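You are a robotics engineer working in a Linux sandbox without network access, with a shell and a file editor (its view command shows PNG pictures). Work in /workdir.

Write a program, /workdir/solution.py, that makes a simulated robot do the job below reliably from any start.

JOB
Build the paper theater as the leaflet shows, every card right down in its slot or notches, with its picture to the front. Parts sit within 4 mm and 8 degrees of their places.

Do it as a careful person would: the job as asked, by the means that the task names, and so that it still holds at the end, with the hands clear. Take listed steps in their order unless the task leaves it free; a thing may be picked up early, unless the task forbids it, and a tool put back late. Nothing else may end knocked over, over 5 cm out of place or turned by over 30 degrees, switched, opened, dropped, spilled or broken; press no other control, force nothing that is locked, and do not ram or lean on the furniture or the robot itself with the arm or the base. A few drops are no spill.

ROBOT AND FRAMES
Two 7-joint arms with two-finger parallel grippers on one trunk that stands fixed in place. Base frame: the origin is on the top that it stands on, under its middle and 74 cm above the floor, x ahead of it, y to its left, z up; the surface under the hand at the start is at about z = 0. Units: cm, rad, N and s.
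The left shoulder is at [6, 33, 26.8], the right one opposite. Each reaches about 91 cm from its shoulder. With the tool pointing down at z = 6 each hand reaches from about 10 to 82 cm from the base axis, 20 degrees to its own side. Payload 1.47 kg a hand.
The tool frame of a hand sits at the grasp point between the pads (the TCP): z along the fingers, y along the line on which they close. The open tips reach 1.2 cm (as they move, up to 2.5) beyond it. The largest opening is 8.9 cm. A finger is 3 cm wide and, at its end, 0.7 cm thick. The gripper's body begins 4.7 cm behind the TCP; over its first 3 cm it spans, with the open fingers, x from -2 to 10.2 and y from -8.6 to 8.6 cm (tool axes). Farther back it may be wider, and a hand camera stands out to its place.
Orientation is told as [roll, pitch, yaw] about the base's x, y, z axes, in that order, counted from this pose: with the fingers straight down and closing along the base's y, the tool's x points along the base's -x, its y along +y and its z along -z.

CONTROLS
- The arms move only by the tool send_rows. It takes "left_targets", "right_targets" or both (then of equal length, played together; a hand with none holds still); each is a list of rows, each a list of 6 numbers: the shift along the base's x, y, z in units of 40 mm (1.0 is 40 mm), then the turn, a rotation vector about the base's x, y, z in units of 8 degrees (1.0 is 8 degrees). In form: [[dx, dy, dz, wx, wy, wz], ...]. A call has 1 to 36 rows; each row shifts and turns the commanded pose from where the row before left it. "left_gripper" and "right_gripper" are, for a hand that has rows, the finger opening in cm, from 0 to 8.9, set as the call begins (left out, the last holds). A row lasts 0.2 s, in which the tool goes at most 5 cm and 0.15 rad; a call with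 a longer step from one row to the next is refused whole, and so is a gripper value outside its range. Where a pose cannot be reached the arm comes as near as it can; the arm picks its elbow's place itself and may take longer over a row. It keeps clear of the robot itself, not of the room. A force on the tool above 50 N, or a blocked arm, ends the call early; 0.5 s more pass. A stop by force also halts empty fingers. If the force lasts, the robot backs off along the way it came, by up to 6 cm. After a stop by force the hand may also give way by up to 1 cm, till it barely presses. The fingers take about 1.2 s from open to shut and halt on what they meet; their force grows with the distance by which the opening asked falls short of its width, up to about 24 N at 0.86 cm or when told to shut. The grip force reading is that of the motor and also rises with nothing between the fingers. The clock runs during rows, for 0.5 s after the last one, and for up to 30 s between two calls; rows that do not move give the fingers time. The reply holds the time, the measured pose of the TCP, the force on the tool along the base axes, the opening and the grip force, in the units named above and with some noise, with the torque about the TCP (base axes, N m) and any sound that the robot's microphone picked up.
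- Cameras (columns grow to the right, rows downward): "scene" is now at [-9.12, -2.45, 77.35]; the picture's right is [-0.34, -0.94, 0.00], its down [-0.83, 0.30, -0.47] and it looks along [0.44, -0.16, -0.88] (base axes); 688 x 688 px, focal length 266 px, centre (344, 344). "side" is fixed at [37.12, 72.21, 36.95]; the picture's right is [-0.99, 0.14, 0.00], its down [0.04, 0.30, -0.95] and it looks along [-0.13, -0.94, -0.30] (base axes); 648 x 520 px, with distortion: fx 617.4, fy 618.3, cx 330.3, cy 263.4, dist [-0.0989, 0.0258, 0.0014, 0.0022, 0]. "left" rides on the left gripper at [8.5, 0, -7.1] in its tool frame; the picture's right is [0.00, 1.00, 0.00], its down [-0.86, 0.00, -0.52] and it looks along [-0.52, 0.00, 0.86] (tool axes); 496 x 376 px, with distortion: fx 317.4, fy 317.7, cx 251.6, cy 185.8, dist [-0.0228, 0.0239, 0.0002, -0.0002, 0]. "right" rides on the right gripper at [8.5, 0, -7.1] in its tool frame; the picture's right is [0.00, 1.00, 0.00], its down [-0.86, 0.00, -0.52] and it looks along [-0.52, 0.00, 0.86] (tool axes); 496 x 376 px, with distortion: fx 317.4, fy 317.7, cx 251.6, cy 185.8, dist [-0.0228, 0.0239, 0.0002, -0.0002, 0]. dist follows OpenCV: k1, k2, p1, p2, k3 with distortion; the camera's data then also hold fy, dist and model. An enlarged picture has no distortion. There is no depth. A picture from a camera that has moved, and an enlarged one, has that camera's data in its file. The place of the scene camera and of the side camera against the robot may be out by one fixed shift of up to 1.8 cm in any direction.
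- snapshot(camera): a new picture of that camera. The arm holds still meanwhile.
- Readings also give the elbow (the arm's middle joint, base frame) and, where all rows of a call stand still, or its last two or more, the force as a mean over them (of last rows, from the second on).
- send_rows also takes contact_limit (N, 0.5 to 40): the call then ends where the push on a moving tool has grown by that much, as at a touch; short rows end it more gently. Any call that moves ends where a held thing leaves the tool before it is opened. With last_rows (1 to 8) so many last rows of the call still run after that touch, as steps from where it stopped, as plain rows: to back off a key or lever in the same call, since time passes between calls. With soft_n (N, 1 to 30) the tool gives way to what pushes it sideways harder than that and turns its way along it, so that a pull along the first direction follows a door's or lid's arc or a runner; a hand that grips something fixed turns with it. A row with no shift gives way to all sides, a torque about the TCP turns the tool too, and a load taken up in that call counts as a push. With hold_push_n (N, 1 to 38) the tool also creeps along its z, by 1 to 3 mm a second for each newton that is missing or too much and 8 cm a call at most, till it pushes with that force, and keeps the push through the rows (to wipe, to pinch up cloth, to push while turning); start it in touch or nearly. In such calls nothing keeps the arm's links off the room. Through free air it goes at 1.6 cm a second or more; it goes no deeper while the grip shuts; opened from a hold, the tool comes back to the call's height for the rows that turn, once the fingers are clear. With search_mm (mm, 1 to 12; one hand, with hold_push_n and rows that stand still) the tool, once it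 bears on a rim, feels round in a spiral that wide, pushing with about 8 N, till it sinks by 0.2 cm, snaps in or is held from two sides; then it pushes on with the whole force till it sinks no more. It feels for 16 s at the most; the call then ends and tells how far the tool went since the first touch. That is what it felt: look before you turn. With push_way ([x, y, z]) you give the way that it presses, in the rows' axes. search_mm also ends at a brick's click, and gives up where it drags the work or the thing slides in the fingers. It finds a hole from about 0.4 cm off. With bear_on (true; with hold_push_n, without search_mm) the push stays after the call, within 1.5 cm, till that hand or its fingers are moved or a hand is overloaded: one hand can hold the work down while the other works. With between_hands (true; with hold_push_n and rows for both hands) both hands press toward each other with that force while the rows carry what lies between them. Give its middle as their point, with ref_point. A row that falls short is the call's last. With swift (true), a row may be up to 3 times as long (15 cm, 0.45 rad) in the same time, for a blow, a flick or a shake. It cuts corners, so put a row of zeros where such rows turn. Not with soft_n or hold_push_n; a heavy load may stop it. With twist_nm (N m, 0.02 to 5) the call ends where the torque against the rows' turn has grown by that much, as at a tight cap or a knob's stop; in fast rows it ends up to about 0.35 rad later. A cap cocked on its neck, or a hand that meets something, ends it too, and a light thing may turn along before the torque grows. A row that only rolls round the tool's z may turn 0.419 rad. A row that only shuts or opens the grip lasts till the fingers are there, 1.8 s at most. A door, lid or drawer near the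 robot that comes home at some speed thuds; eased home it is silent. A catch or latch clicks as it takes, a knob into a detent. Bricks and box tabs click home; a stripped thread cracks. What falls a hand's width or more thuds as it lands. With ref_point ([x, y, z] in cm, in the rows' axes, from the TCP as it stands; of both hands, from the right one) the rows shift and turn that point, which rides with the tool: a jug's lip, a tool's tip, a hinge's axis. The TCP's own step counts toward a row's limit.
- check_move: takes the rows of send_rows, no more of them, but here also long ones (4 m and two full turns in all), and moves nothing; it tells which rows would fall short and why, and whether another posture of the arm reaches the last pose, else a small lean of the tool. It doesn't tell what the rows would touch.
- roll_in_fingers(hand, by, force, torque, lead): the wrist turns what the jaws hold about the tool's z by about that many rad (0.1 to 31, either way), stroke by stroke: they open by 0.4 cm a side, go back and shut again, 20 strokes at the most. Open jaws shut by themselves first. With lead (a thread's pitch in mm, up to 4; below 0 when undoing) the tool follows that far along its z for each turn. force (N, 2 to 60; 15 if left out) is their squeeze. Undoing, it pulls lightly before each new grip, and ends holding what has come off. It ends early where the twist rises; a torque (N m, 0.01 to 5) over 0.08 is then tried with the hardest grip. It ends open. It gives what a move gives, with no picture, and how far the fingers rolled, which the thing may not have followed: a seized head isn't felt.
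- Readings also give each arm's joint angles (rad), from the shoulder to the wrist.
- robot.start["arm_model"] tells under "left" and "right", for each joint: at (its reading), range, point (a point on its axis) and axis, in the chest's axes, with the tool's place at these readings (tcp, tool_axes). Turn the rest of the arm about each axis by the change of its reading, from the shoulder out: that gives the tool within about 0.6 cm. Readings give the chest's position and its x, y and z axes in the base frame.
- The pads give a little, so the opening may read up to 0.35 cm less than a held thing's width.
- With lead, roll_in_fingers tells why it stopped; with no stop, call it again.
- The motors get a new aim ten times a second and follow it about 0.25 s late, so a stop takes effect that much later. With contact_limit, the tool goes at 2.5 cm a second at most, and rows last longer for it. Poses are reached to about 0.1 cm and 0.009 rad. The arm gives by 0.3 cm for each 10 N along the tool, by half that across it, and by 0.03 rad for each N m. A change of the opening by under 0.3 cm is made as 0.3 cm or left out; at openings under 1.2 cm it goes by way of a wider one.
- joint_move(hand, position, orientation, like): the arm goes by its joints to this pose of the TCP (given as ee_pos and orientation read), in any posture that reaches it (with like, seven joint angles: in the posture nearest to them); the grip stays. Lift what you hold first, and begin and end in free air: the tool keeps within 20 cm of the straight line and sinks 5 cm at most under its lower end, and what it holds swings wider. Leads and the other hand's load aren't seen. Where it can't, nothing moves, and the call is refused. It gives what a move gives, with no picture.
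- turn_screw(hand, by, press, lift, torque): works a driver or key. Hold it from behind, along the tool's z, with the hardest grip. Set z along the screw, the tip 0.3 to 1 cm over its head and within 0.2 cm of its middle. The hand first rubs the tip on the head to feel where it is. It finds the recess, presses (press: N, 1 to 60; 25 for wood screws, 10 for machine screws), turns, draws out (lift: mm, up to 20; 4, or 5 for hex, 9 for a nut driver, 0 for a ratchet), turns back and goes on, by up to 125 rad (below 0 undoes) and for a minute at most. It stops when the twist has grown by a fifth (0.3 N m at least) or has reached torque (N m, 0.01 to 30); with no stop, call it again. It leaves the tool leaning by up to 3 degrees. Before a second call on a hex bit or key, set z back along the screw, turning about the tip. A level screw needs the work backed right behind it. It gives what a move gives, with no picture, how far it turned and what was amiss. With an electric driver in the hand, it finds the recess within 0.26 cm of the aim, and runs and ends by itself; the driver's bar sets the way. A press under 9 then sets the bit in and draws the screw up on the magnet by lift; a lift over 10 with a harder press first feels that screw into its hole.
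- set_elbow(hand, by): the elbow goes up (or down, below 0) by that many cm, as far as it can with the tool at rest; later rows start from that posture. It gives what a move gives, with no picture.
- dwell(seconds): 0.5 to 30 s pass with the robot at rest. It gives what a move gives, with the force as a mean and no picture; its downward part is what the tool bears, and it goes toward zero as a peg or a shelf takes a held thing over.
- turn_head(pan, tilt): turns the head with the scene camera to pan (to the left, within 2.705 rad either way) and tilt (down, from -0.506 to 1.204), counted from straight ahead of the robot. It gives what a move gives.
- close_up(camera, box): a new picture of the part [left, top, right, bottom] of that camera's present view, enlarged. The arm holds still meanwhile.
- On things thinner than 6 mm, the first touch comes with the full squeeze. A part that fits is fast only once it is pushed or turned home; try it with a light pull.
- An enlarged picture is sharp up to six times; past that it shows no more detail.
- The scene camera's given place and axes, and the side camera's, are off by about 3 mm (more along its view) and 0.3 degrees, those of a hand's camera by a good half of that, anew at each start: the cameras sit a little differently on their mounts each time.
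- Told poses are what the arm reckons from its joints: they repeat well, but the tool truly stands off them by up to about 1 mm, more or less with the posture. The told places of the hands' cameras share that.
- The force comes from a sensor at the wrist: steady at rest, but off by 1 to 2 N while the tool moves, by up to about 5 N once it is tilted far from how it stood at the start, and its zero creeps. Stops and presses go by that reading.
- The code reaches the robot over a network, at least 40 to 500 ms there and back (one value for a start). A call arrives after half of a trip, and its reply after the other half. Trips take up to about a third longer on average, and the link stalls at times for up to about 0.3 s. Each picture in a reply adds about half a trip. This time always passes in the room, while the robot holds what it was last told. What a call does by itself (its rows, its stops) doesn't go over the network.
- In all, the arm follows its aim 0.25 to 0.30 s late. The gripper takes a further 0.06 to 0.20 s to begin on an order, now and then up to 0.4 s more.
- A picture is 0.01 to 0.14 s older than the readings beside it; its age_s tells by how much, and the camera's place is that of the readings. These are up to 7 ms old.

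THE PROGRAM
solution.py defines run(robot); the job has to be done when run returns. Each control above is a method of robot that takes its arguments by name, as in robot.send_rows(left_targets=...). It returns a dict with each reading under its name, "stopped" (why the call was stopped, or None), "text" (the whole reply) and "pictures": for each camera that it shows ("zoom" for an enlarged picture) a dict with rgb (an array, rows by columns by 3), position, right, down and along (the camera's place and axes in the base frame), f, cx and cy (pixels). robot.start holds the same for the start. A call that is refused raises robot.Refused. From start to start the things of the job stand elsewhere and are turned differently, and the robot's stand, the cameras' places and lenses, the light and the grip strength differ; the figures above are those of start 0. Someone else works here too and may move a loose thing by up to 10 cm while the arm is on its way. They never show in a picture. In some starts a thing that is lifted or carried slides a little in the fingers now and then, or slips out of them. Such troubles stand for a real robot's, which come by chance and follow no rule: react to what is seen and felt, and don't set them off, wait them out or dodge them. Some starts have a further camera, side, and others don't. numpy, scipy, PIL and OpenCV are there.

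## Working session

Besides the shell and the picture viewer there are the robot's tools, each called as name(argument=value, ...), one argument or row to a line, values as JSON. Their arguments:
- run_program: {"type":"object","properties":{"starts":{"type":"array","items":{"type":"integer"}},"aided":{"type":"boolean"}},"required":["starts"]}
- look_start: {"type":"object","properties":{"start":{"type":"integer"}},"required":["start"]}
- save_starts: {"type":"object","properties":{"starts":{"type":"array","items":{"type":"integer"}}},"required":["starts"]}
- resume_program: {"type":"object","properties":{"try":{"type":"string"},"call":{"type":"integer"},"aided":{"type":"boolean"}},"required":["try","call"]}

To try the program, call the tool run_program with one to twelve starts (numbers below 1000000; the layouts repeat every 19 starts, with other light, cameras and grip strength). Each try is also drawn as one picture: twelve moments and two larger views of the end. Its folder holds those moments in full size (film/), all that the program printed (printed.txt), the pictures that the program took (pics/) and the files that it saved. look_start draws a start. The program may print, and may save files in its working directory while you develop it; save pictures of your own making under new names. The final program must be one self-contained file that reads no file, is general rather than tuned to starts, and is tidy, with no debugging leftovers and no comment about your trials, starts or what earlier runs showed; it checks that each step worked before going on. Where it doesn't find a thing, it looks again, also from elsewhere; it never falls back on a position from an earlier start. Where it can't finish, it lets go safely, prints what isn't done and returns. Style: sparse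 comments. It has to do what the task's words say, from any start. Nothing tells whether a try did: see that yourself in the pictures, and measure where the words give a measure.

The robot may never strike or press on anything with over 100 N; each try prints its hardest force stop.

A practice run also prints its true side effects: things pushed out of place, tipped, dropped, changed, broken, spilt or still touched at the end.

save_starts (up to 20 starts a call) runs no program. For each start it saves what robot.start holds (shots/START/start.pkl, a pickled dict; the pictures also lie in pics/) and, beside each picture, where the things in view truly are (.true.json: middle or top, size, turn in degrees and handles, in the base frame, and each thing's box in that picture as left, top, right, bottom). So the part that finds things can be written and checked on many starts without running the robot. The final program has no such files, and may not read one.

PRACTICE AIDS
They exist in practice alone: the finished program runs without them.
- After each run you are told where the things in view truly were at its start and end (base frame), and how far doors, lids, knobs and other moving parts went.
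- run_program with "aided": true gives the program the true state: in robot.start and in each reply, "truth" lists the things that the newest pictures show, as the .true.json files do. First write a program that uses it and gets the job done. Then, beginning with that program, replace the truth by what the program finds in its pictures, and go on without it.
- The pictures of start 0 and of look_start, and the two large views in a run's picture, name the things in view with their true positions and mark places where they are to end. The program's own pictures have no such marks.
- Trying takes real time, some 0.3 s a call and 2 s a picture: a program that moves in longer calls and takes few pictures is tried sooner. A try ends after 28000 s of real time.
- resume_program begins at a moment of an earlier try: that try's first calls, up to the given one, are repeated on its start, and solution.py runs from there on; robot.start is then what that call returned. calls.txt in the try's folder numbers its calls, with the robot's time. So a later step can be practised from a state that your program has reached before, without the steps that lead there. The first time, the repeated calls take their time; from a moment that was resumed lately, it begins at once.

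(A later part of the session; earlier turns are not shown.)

```bash
cd /workdir && cat src/d_rig.py src/e_job.py
```

```text
# ---------------------------------------------------------------- the robot's controls

ROW_UNIT = np.repeat([4, deg(8)], 3)
ROW_GRAIN = np.repeat([0.01, 0.002], 3)


class Rig:
    """The robot's controls and readings in terms of poses."""

    def __init__(self, robot):
        self.robot = robot
        self.state = dict(robot.start)
        self.aim = {hand: self.tool(hand) for hand in HANDS}
        self.head = None

    def call(self, control, **arguments):
        try:
            reply = getattr(self.robot, control)(**arguments)
        except self.robot.Refused as refusal:
            raise Trouble(f"{control} was refused: {refusal}") from refusal
        self.state.update(reply)
        return reply

    def tool(self, hand):
        pose = shift(*self.state[f"{hand}_ee_pos"])
        pose[:3, :3] = Rotation.from_euler("xyz", self.state[f"{hand}_orientation"]).as_matrix()
        return pose @ TOOL_DOWN

    def joints(self, hand):
        return np.array(self.state[f"{hand}_joint angles"])

    def opening(self, hand):
        return self.state[f"{hand}_opening"]

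    def rows(self, hand, rows, opening=None, limit=None):
        """Sends rows; tells whether all of them were played."""
        for first in range(0, len(rows), 36):
            arguments = {f"{hand}_targets": np.asarray(rows[first:first + 36], float).tolist()}
            if opening is not None:
                arguments[f"{hand}_gripper"] = opening
            if limit is not None:
                arguments["contact_limit"] = limit
            if self.call("send_rows", **arguments)["stopped"]:
                return False
        return True

    def settle(self, hand, aim):
        """Notes where the arm now aims, which its readings show only roughly; tells whether it is there."""
        off = inverse(aim) @ self.tool(hand)
        there = norm(off[:3, 3]) < 0.6 and norm(rotvec(off)) < 0.025
        self.aim[hand] = aim if there else self.tool(hand)
        return there

    def line(self, hand, poses, pace=2.5, limit=None, rest=0):
        """Goes straight from pose to pose, so many cm a row; tells whether it got through without a touch."""
        rows, passed = [], [self.aim[hand]]
        for end in poses:
            start = passed[-1]
            way, twist = end[:3, 3] - start[:3, 3], rotvec(end @ inverse(start))
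            count = max(1, math.ceil(norm(way) / pace), math.ceil(norm(twist) / min(0.12, 0.06 * pace)))
            path = np.round(np.linspace(0, np.r_[way, twist], count + 1) / ROW_GRAIN) * ROW_GRAIN
            rows.extend(np.diff(path, axis=0) / ROW_UNIT)
            passed += [shift(*start[:3, 3]) @ nudge(move) @ shift(*-start[:3, 3]) @ start for move in path[1:]]
        if not self.rows(hand, rows + [np.zeros(6)] * rest, limit=limit):
            tool = self.tool(hand)
            nearest = min(passed, key=lambda pose: norm((pose - tool)[:3, 3]) + 20 * norm(rotvec(inverse(pose) @ tool)))
            self.settle(hand, shift(z=tool[2, 3] - nearest[2, 3]) @ nearest)
            return False
        if not self.settle(hand, passed[-1]):
            raise OutOfReach(f"the {hand} arm fell short")
        return True

    def rise(self, hand, by, pace=2.5):
        """Lifts the tool as far as it will go."""
        with contextlib.suppress(OutOfReach):
            self.line(hand, [shift(z=by) @ self.aim[hand]], pace)

    def fingers(self, hand, opening):
        self.rows(hand, [np.zeros(6)] * 3, opening)

    def swing(self, hand, pose, posture):
        """Goes by the joints; tells whether it got there unhindered."""
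        angles = Rotation.from_matrix((pose @ TOOL_DOWN)[:3, :3]).as_euler("xyz")
        reply = self.call("joint_move", hand=hand, position=pose[:3, 3].tolist(), orientation=angles.tolist(),
                          like=posture.tolist())
        return self.settle(hand, pose) and not reply["stopped"]

    def felt_a_drop(self):
        return "left the tool" in (self.state.get("stopped") or "")

    def snapshot(self, camera):
        return View(self.call("snapshot", camera=camera)["pictures"][camera])

    def face_the_table(self):
        self.call("turn_head", pan=0.0, tilt=1.0)
        self.head = self.snapshot("scene")

    def close_up(self, points):
        """An enlarged scene picture that takes in some points."""
        pixels = self.head.project(points)
        size = np.array(self.head.rgb.shape[1::-1])
        half = np.clip(np.ptp(pixels, axis=0).max() / 2, size.min() / 12, size.min() / 2)
        middle = np.clip((pixels.min(0) + pixels.max(0)) / 2, half, size - half)
        box = np.round(np.r_[middle - half, middle + half]).astype(int).tolist()
        return View(self.call("close_up", camera="scene", box=box)["pictures"]["zoom"])


# ---------------------------------------------------------------- the job

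WIDE_OPEN = 8.8
SEATED = 0.3
ATTEMPTS = 12
TABLE = ((30, -5), (24, 58))
SLOT_TRIES = [(0, 0), (0, 0.13), (0, -0.13), (0.25, 0.06), (-0.25, -0.06), (0, 0.26), (0, -0.26)]
NOTCH_TRIES = [(0, 0), (0.25, 0), (-0.25, 0), (0, 0.25), (0, -0.25)]


class Builder:
    def __init__(self, robot):
        self.rig = Rig(robot)
        self.base, self.holders, self.cards = make_kit()
        self.planner = Planner(robot.start, self.base, self.cards)
        self.mount_error = {hand: np.eye(4) for hand in HANDS}
        self.head_error = {hand: np.eye(4) for hand in HANDS}
        self.shows = {hand: self.planner.show_stations(hand) for hand in HANDS}
        self.hand, self.card, self.hold, self.plan = None, None, None, None
        self.failed, self.misses, self.last_held = [], 0, None

    # ------------------------------------------------------------ getting about

    def load(self, hand):
        """Points of the card that a hand carries, in its tool frame."""
        if self.card is not None and hand == self.hand:
            return apply(self.hold, self.card.points[::5])
        return None

    def clear_upward(self, hand):
        """Lifts a hand, and what it holds, above the cards."""
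        lowest = self.planner.gaps(hand, self.rig.joints(hand)[None], self.load(hand))[2][0]
        if lowest < CRUISE - 2:
            self.rig.rise(hand, CRUISE - lowest)

    def swing(self, hand, posture, halvings=2):
        """Goes by the joints; a refused move is halved, and in the end gone in a straight line."""
        pose = self.planner.arms[hand].tool_poses(posture[None])[0]
        try:
            return self.rig.swing(hand, pose, posture)
        except Trouble:
            if not halvings:
                return self.rig.line(hand, [pose])
            return all(self.swing(hand, q, halvings - 1) for q in ((self.rig.joints(hand) + posture) / 2, posture))

    def travel(self, hand, posture):
        if np.abs(self.rig.joints(hand) - posture).max() < 0.03:
            return
        self.clear_upward(hand)
        for q in self.planner.route(hand, self.rig.joints(hand), posture, self.load(hand)):
            arrived = self.swing(hand, q)
            if self.load(hand) is not None:
                self.check_grip()
            if not (arrived or self.rig.felt_a_drop() and self.swing(hand, q)):
                raise OutOfReach(f"the {hand} arm was stopped on its way")

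    def park(self, *hands):
        for hand in hands:
            if np.abs(self.rig.joints(hand) - PARKED).max() > 0.3:
                self.travel(hand, PARKED)

    def go(self, hand, station):
        self.park(other_hand(hand))
        self.travel(hand, station.posture)

    def descend(self, hand, pose, plumb=0.4):
        """Goes down to a pose in what should be free air; the last stretch is plumb, which settles the arm."""
        for _ in range(2):
            if self.rig.line(hand, [shift(z=plumb) @ pose, pose], 0.5, 5, rest=1):
                return
            self.rig.rise(hand, 0.5)
        raise Trouble("the hand met something on its way down")

    # ------------------------------------------------------------ finding the boards

    def cards_on(self, board):
        return [(card, card.berth.local) for card in self.cards if card.berth and card.berth.board is board]

    def own_view(self, hand):
        """A hand camera's picture, without what the fingers and their card hide."""
        view, tool = self.rig.snapshot(hand), self.rig.tool(hand)
        view.pose = view.pose @ self.mount_error[hand]
        solids = hand_solids(tool, self.rig.opening(hand), 14)
        if self.load(hand) is not None:
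            solids += card_solids(self.card, tool @ self.hold, lean=0)
        return view.behind(solids)

    def head_view(self, points, hand):
        """An enlarged picture from the head, placed as a hand's readings have it."""
        view = self.rig.close_up(apply(inverse(self.head_error[hand]), points))
        view.pose = self.head_error[hand] @ view.pose
        return view

    def search(self, view, board):
        """Looks for a board in a picture: anywhere at first, later round its last place."""
        last, cards = board.pose, self.cards_on(board)
        fits = []
        for guess in board_guesses(view, board, *(TABLE if last is None else (last[:2, 3], (13, 13))), 3):
            for pose in (guess, guess @ turn(z=np.pi)):
                if last is not None and abs(wrap(yaw_of(pose) - yaw_of(last))) > 1.2:
                    continue
                fit = fit_board(view, board, pose, cards, 2)
                if fit.quality > 0.65 and fit.count > 70 and (last is not None or self.is_known_by_its_cards(view, fit, cards)):
                    fits.append(fit)
        if fits:
            best = max(fits, key=lambda fit: fit.quality + fit.count / 500)
            board.pose, board.just_found = levelled(best.pose), True
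        return bool(fits)

    @staticmethod
    def is_known_by_its_cards(view, fit, cards):
        if not cards:
            return fit.quality > 0.8
        card, local = max(cards, key=lambda item: item[0].height)
        share, in_sight = tint_share(view, card, fit.pose @ local)
        return share > 0.45 and in_sight > 0.7

    def lookouts(self, near):
        """Pictures of the table, from the head and then from the hands."""
        for x, y in near:
            yield self.head_view(corners((x - 24, x + 24, y - 30, y + 30, 0, 2)), HANDS[0])
        for x, y in near:
            for hand in sorted(HANDS, key=lambda hand: -y * self.planner.arms[hand].side):
                poses = [shift(x, y, 36) @ turn(z=yaw) @ shift(-12) @ TOOL_DOWN for yaw in np.radians([0, 60, -60, 180])]
                try:
                    self.go(hand, self.planner.best_station(hand, poses))
                except Trouble:
                    continue
                if self.load(hand) is None:
                    self.rig.fingers(hand, WIDE_OPEN)
                yield self.own_view(hand)

    def find(self, *boards):
        self.park(*HANDS)
        near = [board.pose[:2, 3] for board in boards if board.pose is not None]
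        missing = list(boards)
        for view in self.lookouts(near or [(30, -5), (30, 25), (28, -38)]):
            missing = [board for board in missing if not self.search(view, board)]
            if not missing:
                return
        raise Trouble(f"the {missing[0].name} was not found")

    def look(self, hand, board):
        """Takes a board's pose anew from the hand above it."""
        view, last = self.own_view(hand), board.pose
        for reach in (0, 1.5):
            fit = fit_board(view, board, last, self.cards_on(board), reach)
            if fit.quality > (0.7 if board.just_found or not reach else 0.85) and fit.count > 10:
                board.pose, board.just_found = levelled(fit.pose), False
                return
        raise Moved(board)

    # ------------------------------------------------------------ the cameras' errors

    def calibrate_mount(self, hand):
        """Turns the hand above the bare base, which shows how its camera truly sits."""
        base = self.base
        x, y = base.pose[:2, 3]
        poses = [shift(max(x, 20), y, 22) @ turn(z=yaw) @ TOOL_DOWN for yaw in np.radians([0, 90, 180, 270])]
        posture = self.planner.best_station(hand, poses).posture
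        self.park(other_hand(hand))
        self.rig.fingers(hand, WIDE_OPEN)
        views = []
        for roll in (-2.3, -0.77, 0.77, 2.3):
            self.travel(hand, np.r_[posture[:6], roll])
            self.rig.rows(hand, [np.zeros(6)])
            views.append(self.own_view(hand))
        for view in views[::-1]:
            fits = [fit_board(view, base, base.pose @ turn(z=yaw), [], 3) for yaw in (0, np.pi)]
            error, fit = camera_fix(views, base, levelled(max(fits, key=lambda fit: fit.quality).pose))
            if fit.quality > 0.8:
                self.mount_error[hand], base.pose = self.mount_error[hand] @ error, fit.pose
                return
        raise Moved(base)

    def base_from_head(self):
        """Where the head camera, as it is told to sit, sees the bare base."""
        self.park(*HANDS)
        view = self.rig.close_up(apply(self.base.pose, corners((-14, 14, -11, 11, 0, 2))))
        fit = fit_board(view, self.base, self.base.pose, [], 3)
        for _ in range(3):
            fit = refine(view, fit.pose, board_edges(self.base, view.eye(fit.pose)), WOOD, (1, 1, 1, 1e-3, 1e-3, 0.01))
        if fit.quality < 0.7:
            raise Moved(self.base)
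        return fit.pose

    def calibrate(self, hand):
        """Ties a hand's camera and the head camera to that hand's readings."""
        before = self.base_from_head()
        self.calibrate_mount(hand)
        after = self.base_from_head()
        if norm(after[:2, 3] - before[:2, 3]) > 0.3 or norm(rotvec(inverse(before) @ after)) > 0.02:
            raise Moved(self.base)
        self.head_error[hand] = self.base.pose @ inverse(after)
        return True

    # ------------------------------------------------------------ one card

    def check_grip(self):
        self.last_held = self.rig.tool(self.hand)[:3, 3]
        if self.rig.opening(self.hand) < 0.12:
            self.card.berth, self.card = None, None
            raise Trouble("the card has slipped out of the fingers")

    def shut_on(self, card, hand, hold, opening):
        self.rig.fingers(hand, 0)
        if self.rig.opening(hand) < 0.12:
            self.rig.fingers(hand, opening)
            raise Trouble("the fingers did not close on the card")
        self.hand, self.card, self.hold, self.misses = hand, card, hold, 0

    def pick(self, card):
        self.plan = plan = self.planner.plan(card, self.failed)
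        hand, berth = plan.hand, card.berth
        self.rig.fingers(hand, pick_opening(card))
        self.go(hand, plan.pick)
        self.look(hand, berth.board)
        fingers_in = card.height - apply(inverse(plan.hold), corners(hand_boxes(0)[0]))[:, 2].min()
        self.descend(hand, berth.pose @ shift(z=fingers_in + 1) @ inverse(plan.hold))
        self.look(hand, berth.board)
        self.descend(hand, berth.pose @ inverse(plan.hold), fingers_in + 0.6)
        self.shut_on(card, hand, plan.hold, pick_opening(card))
        self.rig.rise(hand, berth.depth + 0.7, 0.4)
        self.check_grip()
        card.berth = None
        self.clear_upward(hand)
        self.check_grip()

    def show(self):
        """Holds the card up to the head camera, if need be both ways round, to see how it sits in the fingers."""
        hand, card = self.hand, self.card
        before_and_after = [self.rig.joints(hand), self.plan.landing.station.posture]
        guesses = [(np.eye(4), 0.7, 0.08)] + [(shift(z=down) @ turn(y=angle), 1.6, 0.2)
                                              for down in (0, 1.2) for angle in (0, 0.3, -0.3)]
        for show in sorted(self.shows[hand], key=lambda show: norm(show.posture - before_and_after).sum()):
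            self.go(hand, show)
            self.rig.rows(hand, [np.zeros(6)])
            self.check_grip()
            tool, fits = self.rig.tool(hand), []
            around = corners((-card.half_width - 3, card.half_width + 3, 0, 0, -3.5, card.height + 2))
            view = self.head_view(apply(tool @ self.hold, around), hand).behind(hand_solids(tool, 0.3))
            for guess, reach, swing in guesses:
                fits.append(fit_card(view, card, tool @ guess @ self.hold, reach, swing))
                if fits[-1].quality > 0.93:
                    break
            fit = max(fits, key=lambda fit: fit.quality)
            if fit.quality > 0.75:
                self.hold = inverse(tool) @ self.unbiased(tool, fit.pose)
                return
        raise Trouble("the head camera does not make out the card in the fingers")

    def unbiased(self, tool, seen):
        """A card does not rise or creep level in the fingers: where it seems to, the head camera's place is corrected."""
        off = inverse(tool @ self.plan.hold) @ seen
        aside, _, rise = off[:3, 3]
        if max(abs(aside), abs(rise)) > 0.35 or norm(rotvec(off)) > 0.012:
            return seen
        correction = shift(*-seen[:3, :3] @ (0.6 * aside, 0, max(rise, 0)))
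        self.head_error[self.hand] = correction @ self.head_error[self.hand]
        return correction @ seen

    def tool_for(self, pose):
        return pose @ inverse(self.hold)

    def height_above(self, pose):
        """How far the held card is above a pose."""
        return (inverse(pose) @ self.rig.tool(self.hand) @ self.hold)[2, 3]

    def slant(self, berth):
        """How a card leans as it enters: a long foot goes in by one corner, and the slot guides the rest."""
        if not berth.is_slot or self.card.half_foot < 5:
            return np.eye(4)
        corner = math.copysign(self.card.half_foot, apply(inverse(self.hold), (1, 0, 0))[0])
        return shift(corner) @ turn(y=0.4 / corner) @ shift(-corner)

    def feed_in(self, berth, goal, early):
        """Pushes the card to a goal; where it lands on a rim, lifts it and tries a little aside."""
        hand, slant, rim = self.hand, self.slant(berth), berth.depth - early
        for aside in SLOT_TRIES if berth.is_slot else NOTCH_TRIES:
            def at(height, lean=np.eye(4)):
                return self.tool_for(goal @ shift(*aside, height) @ lean)

            if slant[2, 3]:
                self.rig.line(hand, [at(rim + 0.6, slant), at(rim - 0.55, slant)], 0.12, 3.5)
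                if self.height_above(goal @ slant) < rim - 0.3:
                    self.rig.line(hand, [at(max(rim - 1, 0)), at(0 if early else -0.3)], 0.12, 8)
            else:
                self.rig.line(hand, [at(rim + 0.6), at(0 if early else -0.3)], 0.12, 8)
            self.check_grip()
            above = self.height_above(goal)
            if above < min(0.7, rim - 0.3):
                return above
            self.rig.rise(hand, max(rim + 0.9 + slant[2, 3] - above, 0.5), 0.5)
            if above > rim + slant[2, 3] + 0.45:
                raise Trouble("the card has slid in the fingers")
        raise Trouble("the card does not go in")

    def place(self, landing):
        hand, card, berth, release = self.hand, self.card, landing.berth, landing.release
        self.go(hand, landing.station)
        self.rig.rows(hand, [np.zeros(6)])
        self.check_grip()
        self.look(hand, berth.board)
        early = release[2, 3]
        self.descend(hand, self.tool_for(berth.pose @ release @ shift(z=berth.depth - early + 1.2) @ self.slant(berth)))
        self.look(hand, berth.board)
        above = early + self.feed_in(berth, berth.pose @ release, early)
        self.rig.fingers(hand, RELEASE_OPENING)
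        pushed_squarely = abs(inverse(self.hold)[0, 3]) < 5
        card.berth, card.home, self.card = berth, berth in card.seats and abs(above) < 0.25 and pushed_squarely, None
        self.rig.rise(hand, 3, 0.6)
        self.clear_upward(hand)

    def press_home(self, card):
        """Presses on a card's top with shut fingertips, and feels whether it is right down."""
        hand, hold, station = self.planner.press_plan(card, {hand: self.rig.joints(hand) for hand in HANDS})
        self.rig.fingers(hand, 0)
        self.go(hand, station)
        self.look(hand, self.base)
        touching = card.berth.pose @ inverse(hold)
        self.descend(hand, shift(z=card.berth.depth + 0.6) @ touching)
        for force in (4, 10):
            self.rig.line(hand, [shift(z=-0.6) @ touching], 0.12, force)
            above = self.rig.tool(hand)[2, 3] - touching[2, 3]
            if above < 0.2:
                break
        self.rig.rise(hand, 2, 0.6)
        self.clear_upward(hand)
        if abs(above) > SEATED:
            card.berth = None
            raise Trouble("the card is not right down in its place")
        card.home = True
        return above

    def put_down(self, card):
        """Sets the held card in its seat, or in a holder if it does not go in as it is held."""
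        seats = card.seats if self.misses < 2 else []
        landing = self.planner.landing(card, self.hand, self.hold, seats, card.rests)
        if landing.berth is None:
            raise Trouble("the card cannot be set down as it is held")
        if landing.berth is not self.plan.landing.berth:
            self.failed.append(self.plan)
        self.place(landing)

    def advance(self, card):
        """Takes a card a stage nearer home from wherever it has got to; tells whether it is there."""
        if card.berth in card.seats:
            self.press_home(card)
            return True
        try:
            if self.card is None:
                if card.berth is None:
                    self.recover(card)
                else:
                    self.pick(card)
            self.show()
            self.put_down(card)
        except Moved:
            raise
        except Trouble as trouble:
            self.misses += 1
            if isinstance(trouble, OutOfReach):
                self.failed.append(self.plan)
            raise
        return card.home

    def recover(self, card):
        raise Trouble("the card has dropped")

    # ------------------------------------------------------------ the whole

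    def persist(self, step, *arguments):
        """Repeats a step until it tells that it is through."""
        last = Trouble("it took too many attempts")
        for _ in range(ATTEMPTS):
            try:
                if step(*arguments):
                    return
            except Moved as moved:
                self.find(moved.board)
            except Trouble as trouble:
                last = trouble
        raise last

    def prepare(self):
        self.park(*HANDS)
        self.rig.face_the_table()
        self.find(self.base, *self.holders)
        for hand in HANDS:
            self.persist(self.calibrate, hand)

    def build(self):
        self.prepare()
        for card in self.cards:
            self.failed = []
            self.persist(self.advance, card)

    def withdraw(self):
        for hand in HANDS:
            with contextlib.suppress(Trouble):
                self.park(hand)


def run(robot):
    builder = Builder(robot)
    try:
        builder.build()
    except Trouble as trouble:
        missing = ", ".join(card.name for card in builder.cards if not card.home)
        print(f"Not finished, because {trouble}. Not in place: {missing}.")
    builder.withdraw()
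```

```bash
cd /workdir && cat src/c_vision.py src/c_vision2.py
```

```text
# ---------------------------------------------------------------- pictures

WOOD = np.array([2.5, -1.5, -0.25], np.float32)
MOUTH = 0.195
CARD_PLANE = turn(x=np.pi / 2)


class View:
    """A picture, its camera, and the parts of it that known things hide."""

    def __init__(self, picture):
        self.rgb = picture["rgb"].astype(np.float32)
        self.pose = np.eye(4)
        self.pose[:3] = np.column_stack([picture[key] for key in ("right", "down", "along", "position")])
        self.focal = np.array([picture["f"], picture.get("fy", picture["f"])])
        self.centre = np.array([picture["cx"], picture["cy"]]) - 0.5
        self.lens = picture.get("dist", np.zeros(5))
        self.clear = np.pad(np.ones(np.subtract(self.rgb.shape[:2], 4), np.uint8), 2)

    def project(self, points):
        local = apply(inverse(self.pose), points)
        flat = np.clip(local[..., :2] / np.maximum(local[..., 2:], 0.1), -4, 4)
        k1, k2, p1, p2, _ = self.lens
        square = (flat ** 2).sum(-1, keepdims=True)
        bent = flat * (1 + k1 * square + k2 * square ** 2 + 2 * (flat @ (p2, p1))[..., None]) + square * (p2, p1)
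        return bent * self.focal + self.centre

    def sample(self, points):
        """The colours at a grid of points, and which of them are in plain sight."""
        pixels = self.project(points).astype(np.float32)
        return (cv2.remap(self.rgb, pixels, None, cv2.INTER_LINEAR),
                cv2.remap(self.clear, pixels, None, cv2.INTER_NEAREST) > 0)

    def eye(self, pose):
        """The camera's place in another frame."""
        return apply(inverse(pose), self.pose[:3, 3])

    def pixel(self, pose):
        return norm(self.eye(pose)) / self.focal[0]

    def behind(self, solids):
        """This view without the parts that convex solids hide."""
        view = copy.copy(self)
        view.clear = self.clear.copy()
        if len(solids):
            for pixels in np.clip(self.project(np.array(solids)), -3000, 3000).astype(np.int32):
                hull = cv2.convexHull(pixels)
                cv2.fillConvexPoly(view.clear, hull, 0)
                cv2.polylines(view.clear, [hull], True, 0, 4)
        return view


def hand_solids(tool, opening, count=None):
    return [apply(tool, corners(box)) for box in hand_boxes(opening)[:count]]


def card_solids(card, pose, floor=0.0, lean=0.02):
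    """Convex pieces that cover a card above a height, with room for a slight lean."""
    solids = np.array([corners((a, b, -1, 1, max(low, floor), high)) for a, b, low, high in card.strips if high > floor])
    solids[..., 1] *= HALF_THICK + lean * solids[..., 2]
    return list(apply(pose, solids))


def tint_share(view, card, pose):
    """How much of a card's face shows the card's main hue, and how much of the face is in sight."""
    colours, clear = view.sample(apply(pose, card.inside[card.inside[:, 2] > 0.3 * card.height])[None])
    hue, saturation, _ = cv2.cvtColor(colours / 255, cv2.COLOR_RGB2HSV)[0].T
    alike = (np.abs(wrap(np.radians(hue - card.hue))) < deg(22)) & (saturation > 0.15)
    return (alike & clear[0]).sum() / (clear.sum() + 1), clear.mean()


Edges = namedtuple("Edges", "points normals")
Fit = namedtuple("Fit", "pose quality count")


def flat_edges(loops, z, step, margin=0.0):
    points, normals = outline_samples(loops, step, margin)
    return Edges(np.insert(points, 2, z, axis=1), np.insert(normals, 2, 0, axis=1))


def joined(parts):
    return Edges(*(np.vstack(column) for column in zip(*parts)))


def chosen(edges, which):
    return Edges(edges.points[which], edges.normals[which])


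def facing(edges, eye):
    """How squarely the side faces at these edges are turned to the eye."""
    sight = eye - edges.points
    return (sight * edges.normals).sum(1) / norm(sight)


def board_edges(board, eye):
    """A board's outline and its slots' rims; the normals point away from the wood."""
    a, b = board.half_size
    outline = flat_edges([[(-a, -b), (a, -b), (a, b), (-a, b)]], board.top, 0.6, 0.8)
    side_shows = facing(outline, eye)
    outline.points[side_shows > 0.3, 2] = 0
    outline = chosen(outline, (side_shows < 0.03) | (side_shows > 0.3))
    rims = [[(u - half + 0.07, v - MOUTH), (u - half + 0.07, v + MOUTH),
             (u + half - 0.07, v + MOUTH), (u + half - 0.07, v - MOUTH)] for u, v, half in board.slots]
    return joined([outline, flat_edges(rims, board.top, 0.7, 0.15)])


def card_edges(card, eye):
    """A card's outline in its own plane: that of the near face, and of the far one where it shows."""
    edges = flat_edges(card.loops, math.copysign(HALF_THICK, eye[2]), 0.08 * math.sqrt(card.half_width + card.height), 0.06)
    far = chosen(edges, facing(edges, eye) > 0.35)
    return joined([edges, Edges(far.points * (1, 1, -1), far.normals)])


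def edge_strength(view, pose, edges, offsets, inside, blur=1.0):
    """How sharply the colour changes at offsets along the normals; inside is the colour that must fall."""
    points = apply(pose, edges.points[:, None] + offsets[:, None] * edges.normals[:, None])
    along = (np.cross(edges.normals, (0, 0, 0.08)) @ pose[:3, :3].T)[:, None]
    colours, clear = view.sample(points)
    colours = (colours + view.sample(points + along)[0] + view.sample(points - along)[0]) / 3
    pixel = view.pixel(pose) / (offsets[1] - offsets[0])
    width = max(0.7 * pixel, blur)
    slope = gaussian_filter1d(colours, width, axis=1, order=1, mode="nearest") * math.hypot(width, pixel)
    level = (colours[clear].mean() if clear.any() else 0) + 30
    return (norm(slope) if inside is None else -slope @ inside) / (0.06 * level) * clear, clear


def levers(edges, eye):
    """How far each edge seems to move along its normal for small shifts and turns of its frame."""
    sight = eye - edges.points
    normals = edges.normals.copy()
    normals[:, 2] = -(normals * sight).sum(1) / sight[:, 2]
    return np.hstack([normals, np.cross(edges.points, normals)])


def vote(view, pose, edges, inside, reach, swing):
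    """The pose, within a reach and a swing in the edges' plane, at which most of them show."""
    lever = levers(edges, view.eye(pose))[:, [0, 1, 5]]
    arm = np.abs(lever[:, 2]).max()
    grain = max(reach, swing * arm / 1.5) / 12
    count = math.ceil((1.5 * reach + swing * arm) / (grain / 2)) + 2
    strength, clear = edge_strength(view, pose, edges, np.arange(-count, count + 1) * grain / 2, inside, 1.5)
    strength = maximum_filter1d(np.tanh(strength / 2.5), 3, axis=1)
    strength = np.where(clear, strength, strength[clear].mean() if clear.any() else 0)
    spans = [np.linspace(-span, span, 1 + 2 * math.ceil(span * scale / grain))
             for span, scale in ((reach, 1), (reach, 1), (swing, arm))]
    moves = np.stack(np.meshgrid(*spans), -1).reshape(-1, 3)
    places = np.rint(moves @ lever.T / (grain / 2)).astype(int) + count
    scores = strength[np.arange(len(lever)), places].sum(1) - norm(moves * (1, 1, arm)) / reach
    return pose @ planar(*moves[scores.argmax()])


def nearest_edges(view, pose, edges, inside, reach):
    """The edges in sight, how far off their places they show, and which of them show at all."""
    offsets = np.linspace(-1.25 * reach, 1.25 * reach, 41)
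    strength, clear = edge_strength(view, pose, edges, offsets, inside)
    seen = clear.all(1)
    strength = strength[seen]
    peaks = (strength[:, 1:-1] > strength[:, :-2]) & (strength[:, 1:-1] >= strength[:, 2:])
    best = (peaks * strength[:, 1:-1] * short_of((offsets[1:-1] / (1.3 * reach)) ** 2, 1)).argmax(1)
    rows = np.arange(len(best))
    before, at, after = (strength[rows, best + k] for k in range(3))
    between = np.clip(0.5 * (before - after) / np.minimum(before - 2 * at + after, -1e-6), -0.5, 0.5)
    off = offsets[best + 1] + between * (offsets[1] - offsets[0])
    return chosen(edges, seen), off, peaks[rows, best] & (at > 0.45) & (np.abs(off) < reach)


def robust_solve(lever, off, scale, prior, so_far):
    """Least squares in which outliers count for little and the whole move is pulled toward zero."""
    move = np.zeros(lever.shape[1])
    pull = 1 / np.square(prior)
    for _ in range(6):
        weights = 1 / (scale ** 2 + (off - lever @ move) ** 2)
        move = np.linalg.solve((lever.T * weights) @ lever + np.diag(pull), lever.T @ (weights * off) - pull * so_far)
    return move


def refine(view, pose, edges, inside, prior):
    """Fits edges closely; the quality is the share of those in sight that show at their places."""
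    slack = 0.1 + 0.5 * view.pixel(pose)
    total = np.zeros(6)
    for reach in (2.2 * slack, 1.6 * slack, 1.4 * slack):
        seen, off, shows = nearest_edges(view, pose, edges, inside, reach)
        lever = levers(seen, view.eye(pose))
        move = robust_solve(lever[shows], off[shows], 0.4 * reach, prior, total)
        total += move
        pose = pose @ nudge(move)
    good = shows & (np.abs(off - lever @ move) < slack)
    across = np.abs(seen.normals[:, 0]) > 0.7
    return Fit(pose, min((good[part].sum() + 2) / (part.sum() + 2) for part in (across, ~across)), good.sum())


def fit_board(view, board, pose, cards, reach):
    """Fits a board near a pose; cards are (card, pose on the board) for those that stand on it."""
    def without_cards(at):
        return view.behind([solid for card, local in cards
                            for solid in card_solids(card, at @ local, board.top - local[2, 3])])

    while reach > 0.3:
        pose = vote(without_cards(pose), pose, board_edges(board, view.eye(pose)), WOOD, reach, reach / 14)
        reach /= 4
    height = 0.001 * view.eye(pose)[2] if view.eye(pose)[2] < 60 else 0.5
    return refine(without_cards(pose), pose, board_edges(board, view.eye(pose)), WOOD, (0.1, 0.1, height, 1e-4, 1e-4, 0.01))


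def fit_card(view, card, pose, reach, swing):
    """Fits a card's outline in the plane in which it is expected."""
    middle = shift(y=card.height / 2)
    plane = pose @ CARD_PLANE
    edges = card_edges(card, view.eye(plane))
    about_middle = edges._replace(points=edges.points - middle[:3, 3])
    while reach > 0.2:
        plane = vote(view, plane @ middle, about_middle, None, reach, swing) @ inverse(middle)
        reach, swing = reach / 3.5, swing / 3.5
    fit = refine(view, plane, edges, None, (0.3, 0.3, 1, 1e-4, 1e-4, 0.05))
    sight = view.eye(fit.pose @ middle)
    onto_plane = shift(*-(inverse(plane) @ fit.pose)[2, 3] * sight / sight[2])
    return fit._replace(pose=fit.pose @ onto_plane @ inverse(CARD_PLANE))


def camera_fix(views, board, pose):
    """From views of a bare board all round: the camera's error on its mount, the board's pose, the scatter."""
    fix, total = np.eye(4), np.zeros(12)
    prior = np.repeat([0.25, 0.003, 1, 1e-4], 3)
    prior[8], prior[11] = 1e-3, 0.1
    for reach in (0.9, 0.5, 0.3, 0.2, 0.2):
        rows, offs, seen_count = [], [], 0
        for told in views:
            view = copy.copy(told)
            view.pose = told.pose @ fix
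            seen, off, shows = nearest_edges(view, pose, board_edges(board, view.eye(pose)), WOOD, reach)
            lever = levers(seen, view.eye(pose))[shows]
            to_camera = inverse(view.pose) @ pose
            normals = lever[:, :3] @ to_camera[:3, :3].T
            rows.append(np.hstack([-normals, -np.cross(apply(to_camera, seen.points[shows]), normals), lever]))
            offs.append(off[shows])
            seen_count += len(off)
        rows, offs = np.vstack(rows), np.concatenate(offs)
        move = robust_solve(rows, offs, 0.4 * reach, prior, total)
        total += move
        fix, pose = fix @ nudge(move[:6]), pose @ nudge(move[6:])
    good = np.abs(offs - rows @ move) < 0.12
    return fix, Fit(levelled(pose), good.sum() / (seen_count + 1), good.sum())


def board_guesses(view, board, middle, span, count):
    """Poses round a middle at which a patch of wood of a board's size shows."""
    cell, half = 0.5, 30
    x, y = (centre + np.arange(-extent, extent + cell, cell) for centre, extent in zip(middle, np.add(span, half * cell)))
    colours, clear = view.sample(np.stack(np.broadcast_arrays(x[None], y[:, None], board.top), -1))
    red, blue = colours[..., 0], colours[..., 2]
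    wood = (np.clip(((red - blue) / (red + blue + 5) - 0.14) / 0.06, -1, 1) * clear).astype(np.float32)
    grid = np.stack(np.meshgrid(*[np.arange(-half, half + 1) * cell] * 2), -1)
    yaws = np.radians(np.arange(0, 180, 5))
    scores = []
    for yaw in yaws:
        out = (np.abs(grid @ turn(z=yaw)[:2, :2]) - board.half_size).max(-1)
        template = 0.3 * (out < 0) + 0.7 * ((out < 0) & (out > -2)) - 1.0 * ((out > 0) & (out < 2))
        scores.append(cv2.matchTemplate(wood, (template / np.abs(template).sum()).astype(np.float32), cv2.TM_CCORR))
    scores = np.array(scores)
    for _ in range(count):
        k, row, column = np.unravel_index(scores.argmax(), scores.shape)
        if scores[k, row, column] < 0.2:
            return
        yield planar(x[column + half], y[row + half], yaws[k])
        scores[np.abs(wrap(2 * (yaws - yaws[k]))) < 1.2, max(row - 12, 0):row + 13, max(column - 12, 0):column + 13] = -1


# ---------------------------------------------------------------- finding a fallen card

SLOT_KIND, HIDING_KIND = 4, 5
CELL = 0.35
IN_PLANE = np.array([1, 0.1, 1, 0.1, 1, 0.1])
GRID = np.array([144, 144, 60])


def sight_lines(view):
    """Unit vectors along every second pixel's line of sight."""
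    rows, columns = np.mgrid[:view.rgb.shape[0]:2, :view.rgb.shape[1]:2]
    flat = (np.stack([columns, rows], -1) - view.centre) / view.focal
    flat = cv2.undistortPoints(flat.reshape(-1, 1, 2), np.eye(3), np.array(view.lens, float)).reshape(flat.shape)
    lines = np.insert(flat, 2, 1, axis=-1) @ view.pose[:3, :3].T
    return (lines / norm(lines)[..., None]).astype(np.float32)


def over_slots(board, local, half_width):
    return np.any([(np.abs(local[..., 0] - u) < half + half_width - MOUTH) & (np.abs(local[..., 1] - v) < half_width)
                   for u, v, half in board.slots], 0)


def known_hits(eye, lines, boards, cards, spheres):
    """For the table (kind 0), each board (1 to 3) and all else that is known: how far lines of sight go to it."""
    yield 0, -eye[2] / np.minimum(lines[..., 2], -1e-3)
    for kind, board in enumerate(boards, 1):
        local, origin = lines @ board.pose[:3, :3] + 1e-9, apply(inverse(board.pose), eye)
        box = np.array([(-board.half_size[0], -board.half_size[1], 0), (*board.half_size, board.top)])
        ends = (box - origin)[:, None, None] / local
        near, far = ends.min(0).max(-1), ends.max(0).min(-1)
        reach = np.where(near < far, near, np.inf)
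        yield kind, reach
        yield SLOT_KIND, np.where(over_slots(board, origin + near[..., None] * local, MOUTH), reach - 0.01, np.inf)
    for card in cards:
        local, origin = lines @ card.berth.pose[:3, :3] + 1e-9, apply(inverse(card.berth.pose), eye)
        widened = cv2.dilate(np.pad(card.mask, 5), np.ones((5, 5)))
        for side in np.linspace(-1, 1, 5) * (0.25 + 0.02 * card.height):
            reach = (side - origin[1]) / local[..., 1]
            pixels = ((origin + reach[..., None] * local)[..., ::2] * 10 + (105, 5)).astype(np.float32)
            yield HIDING_KIND, np.where(cv2.remap(widened, pixels, None, cv2.INTER_NEAREST) & (reach > 0), reach, np.inf)
    for *centre, radius in spheres[norm(spheres[:, :3] - eye) > spheres[:, 3] + 3]:
        along = lines @ (centre - eye)
        inside = radius ** 2 + along ** 2 - norm(centre - eye) ** 2
        yield HIDING_KIND, np.where((inside > 0) & (along > 0), along - np.sqrt(np.abs(inside)), np.inf)


def grown(mask, size):
    return cv2.dilate(mask.astype(np.uint8), np.ones((size, size))) > 0


class Sighting:
    """A view compared with the known scene, at half its resolution."""

    def __init__(self, view, boards, cards, spheres, middle):
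        self.view, eye, lines = view, view.pose[:3, 3], sight_lines(view)
        self.depth = np.where(view.clear[::2, ::2], np.inf, 0).astype(np.float32)
        self.kinds = np.full(self.depth.shape, HIDING_KIND, np.uint8)
        for kind, reach in known_hits(eye, lines, boards, cards, spheres):
            self.kinds[reach < self.depth] = kind
            self.depth = np.minimum(self.depth, reach, dtype=np.float32)
        colours = np.log(cv2.GaussianBlur(view.rgb, (0, 0), 0.8) + 8)
        self.strange = self.strangeness(colours[::2, ::2], norm((eye + lines * self.depth[..., None] - middle)[..., :2]) < 26)
        slope = np.hypot(*(norm(cv2.Sobel(colours, -1, *way)) for way in ((1, 0), (0, 1)))) / 8
        slope = cv2.dilate(slope, np.ones((5, 5)))[::2, ::2]
        self.plain = (cv2.morphologyEx(self.kinds, cv2.MORPH_GRADIENT, np.ones((3, 3))) == 0) & (self.kinds < SLOT_KIND)
        self.edgy = np.tanh((slope - 1.5 * np.median(slope) - 0.02) / 0.06) * ~grown(~self.plain, 3)

    def strangeness(self, colours, near):
        """From -1 where the table's, a board's or a slot's own colour shows to 1 where it does not; 0 if unknown."""
        shade = colours.mean(-1)
        tint = colours - shade[..., None]
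        strange, judged = np.ones(shade.shape, np.float32), np.zeros(shade.shape, bool)
        for kind in range(SLOT_KIND):
            region = self.kinds == kind
            sample = near & ~grown(~region, 3)
            if sample.sum() < 80:
                continue
            light = shade - np.median(shade[sample])
            terms = np.stack([np.ones_like(light), np.clip(light, -1.2, 0.3)], -1)
            off = norm(tint - np.median(tint[sample], axis=0))
            for _ in range(3):
                alike = sample & (off < 2.5 * np.median(off[sample]))
                usual = np.linalg.solve(terms[alike].T @ terms[alike] + np.diag([0, 3.0]), terms[alike].T @ tint[alike])
                off = norm(tint - terms @ usual)
            odd = np.clip(off / (1.6 * np.median(off[sample]) + 0.015 + 0.05 * short_of(light, -0.3)) - 1.8, -1, 1)
            odd = np.maximum(odd, np.clip((np.abs(light) - 0.6) / 0.3, -1, 0.3 if kind else -1))
            around = grown(region, 5)
            if kind:
                slots = around & (self.kinds == SLOT_KIND)
                odd[slots] = np.clip((cv2.erode(light, np.ones((3, 3))) + 0.45) / 0.2, -1, 1)[slots]
                region |= slots
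            strange[around] = np.minimum(strange, odd)[around]
            judged |= region
        rims = grown(self.kinds == 0, 3) & grown((self.kinds > 0) & (self.kinds < SLOT_KIND), 3)
        return np.where(rims, np.minimum(strange, 0), strange) * judged

    def shows_things_at(self, points):
        things = grown(~grown(self.strange < 0.3, 3), 7)
        return self.at(points, things)[1] > 0

    def at(self, points, *maps):
        """Which of a grid of points are in front of the known scene, and the maps' values there."""
        pixels = (self.view.project(points) / 2).astype(np.float32)
        depth, *values = (cv2.remap(np.float32(one), pixels, None, cv2.INTER_NEAREST) for one in (self.depth, *maps))
        return norm(points - self.view.pose[:3, 3]) < depth + 0.4, *values


def spread_over(points, count):
    return points[np.linspace(0, len(points) - 1, count).astype(int)]


class Hunt:
    """The search for a card round a place: its sightings vote in a grid for what is inside, outside and on it."""

    def __init__(self, card, middle, boards, overview):
        self.card, self.middle, self.boards, self.sightings = card, middle, boards, []
        self.centre = card.centre
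        self.corner = np.r_[np.subtract(middle[:2], GRID[:2] * CELL / 2), -2 * CELL]
        self.cells = (np.indices(GRID, np.float32).reshape(3, -1, GRID[2]).transpose(1, 2, 0) + 0.5) * CELL + self.corner
        self.votes = np.zeros((3, *self.cells.shape[:2]), np.float32)
        self.free = ~overview.shows_things_at(self.cells)
        self.solid = self.cells[..., 2] < -CELL / 2
        for board in boards:
            local = apply(inverse(board.pose), self.cells)
            self.solid |= ((np.abs(local[..., :2]) < np.subtract(board.half_size, 0.3)).all(-1)
                           & (local[..., 2] < board.top - 0.3) & ~over_slots(board, local, 0.55))
        rim, outward = outline_samples(card.loops, 0.2)
        ring = upright(rim + 0.6 * outward)
        ring = ring[norm(ring[:, None] - upright(rim)).min(1) > 0.5]
        self.probes = np.vstack([spread_over(points, 60) for points in (card.inside, ring, upright(rim))]) - self.centre

    def add(self, sighting):
        self.sightings.append(sighting)
        strange = sighting.strange
        if self.card.is_like_wood:
            strange = np.where((sighting.kinds > 0) & (sighting.kinds < SLOT_KIND), np.maximum(strange, 0.15 * strange), strange)
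        in_sight, strange, edgy = sighting.at(self.cells, strange, sighting.edgy)
        self.votes += (in_sight & self.free) * np.array([strange, -np.maximum(strange, 0) - 0.7 * np.maximum(edgy, 0), edgy])

    def guesses(self, random, count):
        """Poses of the card's middle: anyhow where the votes are, flat on any top, and along the slots."""
        poses = np.tile(np.eye(4), (3, count, 1, 1))
        anyhow, flat, slotted = poses
        inside = (self.votes[0] * ~self.solid).reshape(GRID)
        weights = np.maximum(inside - np.maximum(uniform_filter(inside, 21), 0), 0.01).ravel().astype(float) ** 3
        a, b, c = self.cells.reshape(-1, 3)[random.choice(len(weights), (3, count), p=weights / weights.sum())]
        normal = np.cross(b - a, c - a) + random.normal(size=(count, 3))
        across = np.cross(normal, random.normal(size=(count, 3)))
        for column, axis in enumerate((across, normal, np.cross(across, normal))):
            anyhow[:, :3, column] = axis / norm(axis)[:, None]
        anyhow[:, :3, 3] = a - (anyhow[:, :3, :3] @ self.probes[random.integers(60, size=count), :, None])[..., 0]
        angles = np.stack([random.choice([-1, 1], count) * np.pi / 2, random.uniform(-np.pi, np.pi, count)], 1)
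        flat[:, :3, :3] = Rotation.from_euler("xz", angles).as_matrix()
        flat[:, :3, 3] = anyhow[:, :3, 3]
        flat[count // 2:, :2, 3] = self.corner[:2] + CELL * GRID[:2] * random.uniform(0.15, 0.85, (count - count // 2, 2))
        flat[:, 2, 3] = top_under(self.boards, flat[:, :3, 3]) + HALF_THICK
        slots = np.array([board.pose @ shift(u, v, board.top - 1.4) for board in self.boards for u, v, _ in board.slots])
        angles = np.stack([random.uniform(-np.pi, np.pi, count) * random.integers(2, size=count),
                           random.integers(2, size=count) * np.pi], 1)
        slotted[:, :3, :3] = Rotation.from_euler("yz", angles).as_matrix()
        slotted[:, 0, 3] = random.uniform(-9, 9, count)
        slotted[:, 2, 3] = -(slotted[:, 2, :3] @ self.probes[120:].T).min(1)
        slotted[:] = slots[random.integers(len(slots), size=count)] @ slotted
        return poses

    def scores(self, votes, poses):
        poses = (shift(*-self.corner) @ poses).astype(np.float32) / CELL
        cells = poses[:, :3, :3] @ np.float32(self.probes.T) + poses[:, :3, 3:]
        x, y, z = (np.clip(cells[:, axis].astype(np.int32), 0, GRID[axis] - 1) for axis in range(3))
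        return votes[np.repeat([0, 1, 2], 60), x, y, z].sum(1) / 60

    def candidates(self):
        """The best guesses of each sort climb the votes by random steps; yields those that end unlike each other."""
        random = np.random.default_rng(len(self.sightings))
        sharp = self.votes / len(self.sightings)
        sharp[0] -= 2 * self.solid + 0.008 * norm(self.cells[..., :2] - self.middle[:2])
        sharp = np.pad(sharp.reshape(3, *GRID)[:, 1:-1, 1:-1, :-1], ((0, 0), (1, 1), (1, 1), (0, 1)), constant_values=-0.3)
        soft = gaussian_filter(sharp, (0, 0.9, 0.9, 0.9))
        arms = np.sqrt(np.sum(self.probes ** 2, 1).mean() - np.mean(self.probes ** 2, 0)) + 0.5
        for poses, freedom in zip(self.guesses(random, 50000), (np.ones(6), IN_PLANE, IN_PLANE)):
            scores = np.concatenate([self.scores(soft, part) for part in np.array_split(poses, 12)])
            for votes, kept, rounds, step in ((soft, 2000, 20, 0.7), (soft, 400, 40, 0.4), (sharp, 80, 100, 0.2)):
                poses = poses[self.unlike(poses, scores, kept, 0.6 + step)]
                scores = self.scores(votes, poses)
                for _ in range(rounds):
                    moves = random.normal(size=(len(poses), 6)) * random.integers(2, size=(len(poses), 6)) * step * freedom
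                    steps = np.tile(np.eye(4), (len(poses), 1, 1))
                    steps[:, :3, :3], steps[:, :3, 3] = Rotation.from_rotvec(moves[:, 3:] / arms).as_matrix(), moves[:, :3]
                    tried = poses @ steps
                    new = self.scores(votes, tried)
                    poses[new > scores], scores = tried[new > scores], np.maximum(new, scores)
            for best in {*self.unlike(poses, scores, 6, 0.8), *self.unlike(poses, scores, 10, 3)}:
                yield poses[best] @ shift(*-self.centre), scores[best]

    def unlike(self, poses, scores, count, apart):
        """The best poses, without those that are close to a better one."""
        order = np.argsort(-scores)[:4 * count + 200]
        marks = (poses[order, :3] @ np.insert(self.probes[120::15], 3, 1, axis=1).T).reshape(len(order), -1)
        pairs = KDTree(marks).query_pairs(2 * apart, output_type="ndarray")
        return np.delete(order, pairs.max(1))[:count]

    def fitted(self, pose):
        """Fits the card's edges in all the sightings at once."""
        middle = CARD_PLANE @ shift(self.centre[0], self.centre[2])
        plane, total = pose @ middle, np.zeros(6)
        for reach in (0.7, 0.5, 0.35, 0.25, 0.18):
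            rows, offs, shown, telling = [np.zeros((0, 6))], [[]], [np.zeros(0, bool)], [[]]
            for sighting in self.sightings:
                eye = sighting.view.eye(plane)
                edges = card_edges(self.card, sighting.view.eye(plane @ inverse(middle) @ CARD_PLANE))
                edges = edges._replace(points=edges.points - (self.centre[0], self.centre[2], 0))
                edges = chosen(edges, sighting.at(apply(plane, edges.points[None]))[0][0])
                if abs(eye[2]) > 0.2 * norm(eye) and len(edges.points):
                    seen, off, shows = nearest_edges(sighting.view, plane, edges, None, reach)
                    lever = levers(seen, eye)
                    rows.append(lever / norm(lever[:, :3])[:, None])
                    offs.append(off / norm(lever[:, :3]))
                    shown.append(shows)
                    near_face = seen.points[:, 2] * eye[2] > 0
                    telling.append(near_face * sighting.at(apply(plane, seen.points[None]), sighting.plain)[1][0] if len(off) else [])
            rows, offs, shown = np.vstack(rows), np.concatenate(offs), np.concatenate(shown)
            move = robust_solve(rows[shown], offs[shown], 0.3 * reach, (0.5, 0.5, 0.5, 0.1, 0.1, 0.1), total)
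            total += move
            plane = plane @ nudge(move)
        telling = np.concatenate(telling)
        good = telling @ (shown & (np.abs(offs - rows @ move) < 0.09))
        return Fit(plane @ inverse(middle), good / (telling.sum() + 25), good)


def top_under(boards, points):
    """The height of the board or table under points."""
    return np.max([board.top * (np.abs(apply(inverse(board.pose), points)[..., :2]) < board.half_size).all(-1)
                   for board in boards], 0)
```

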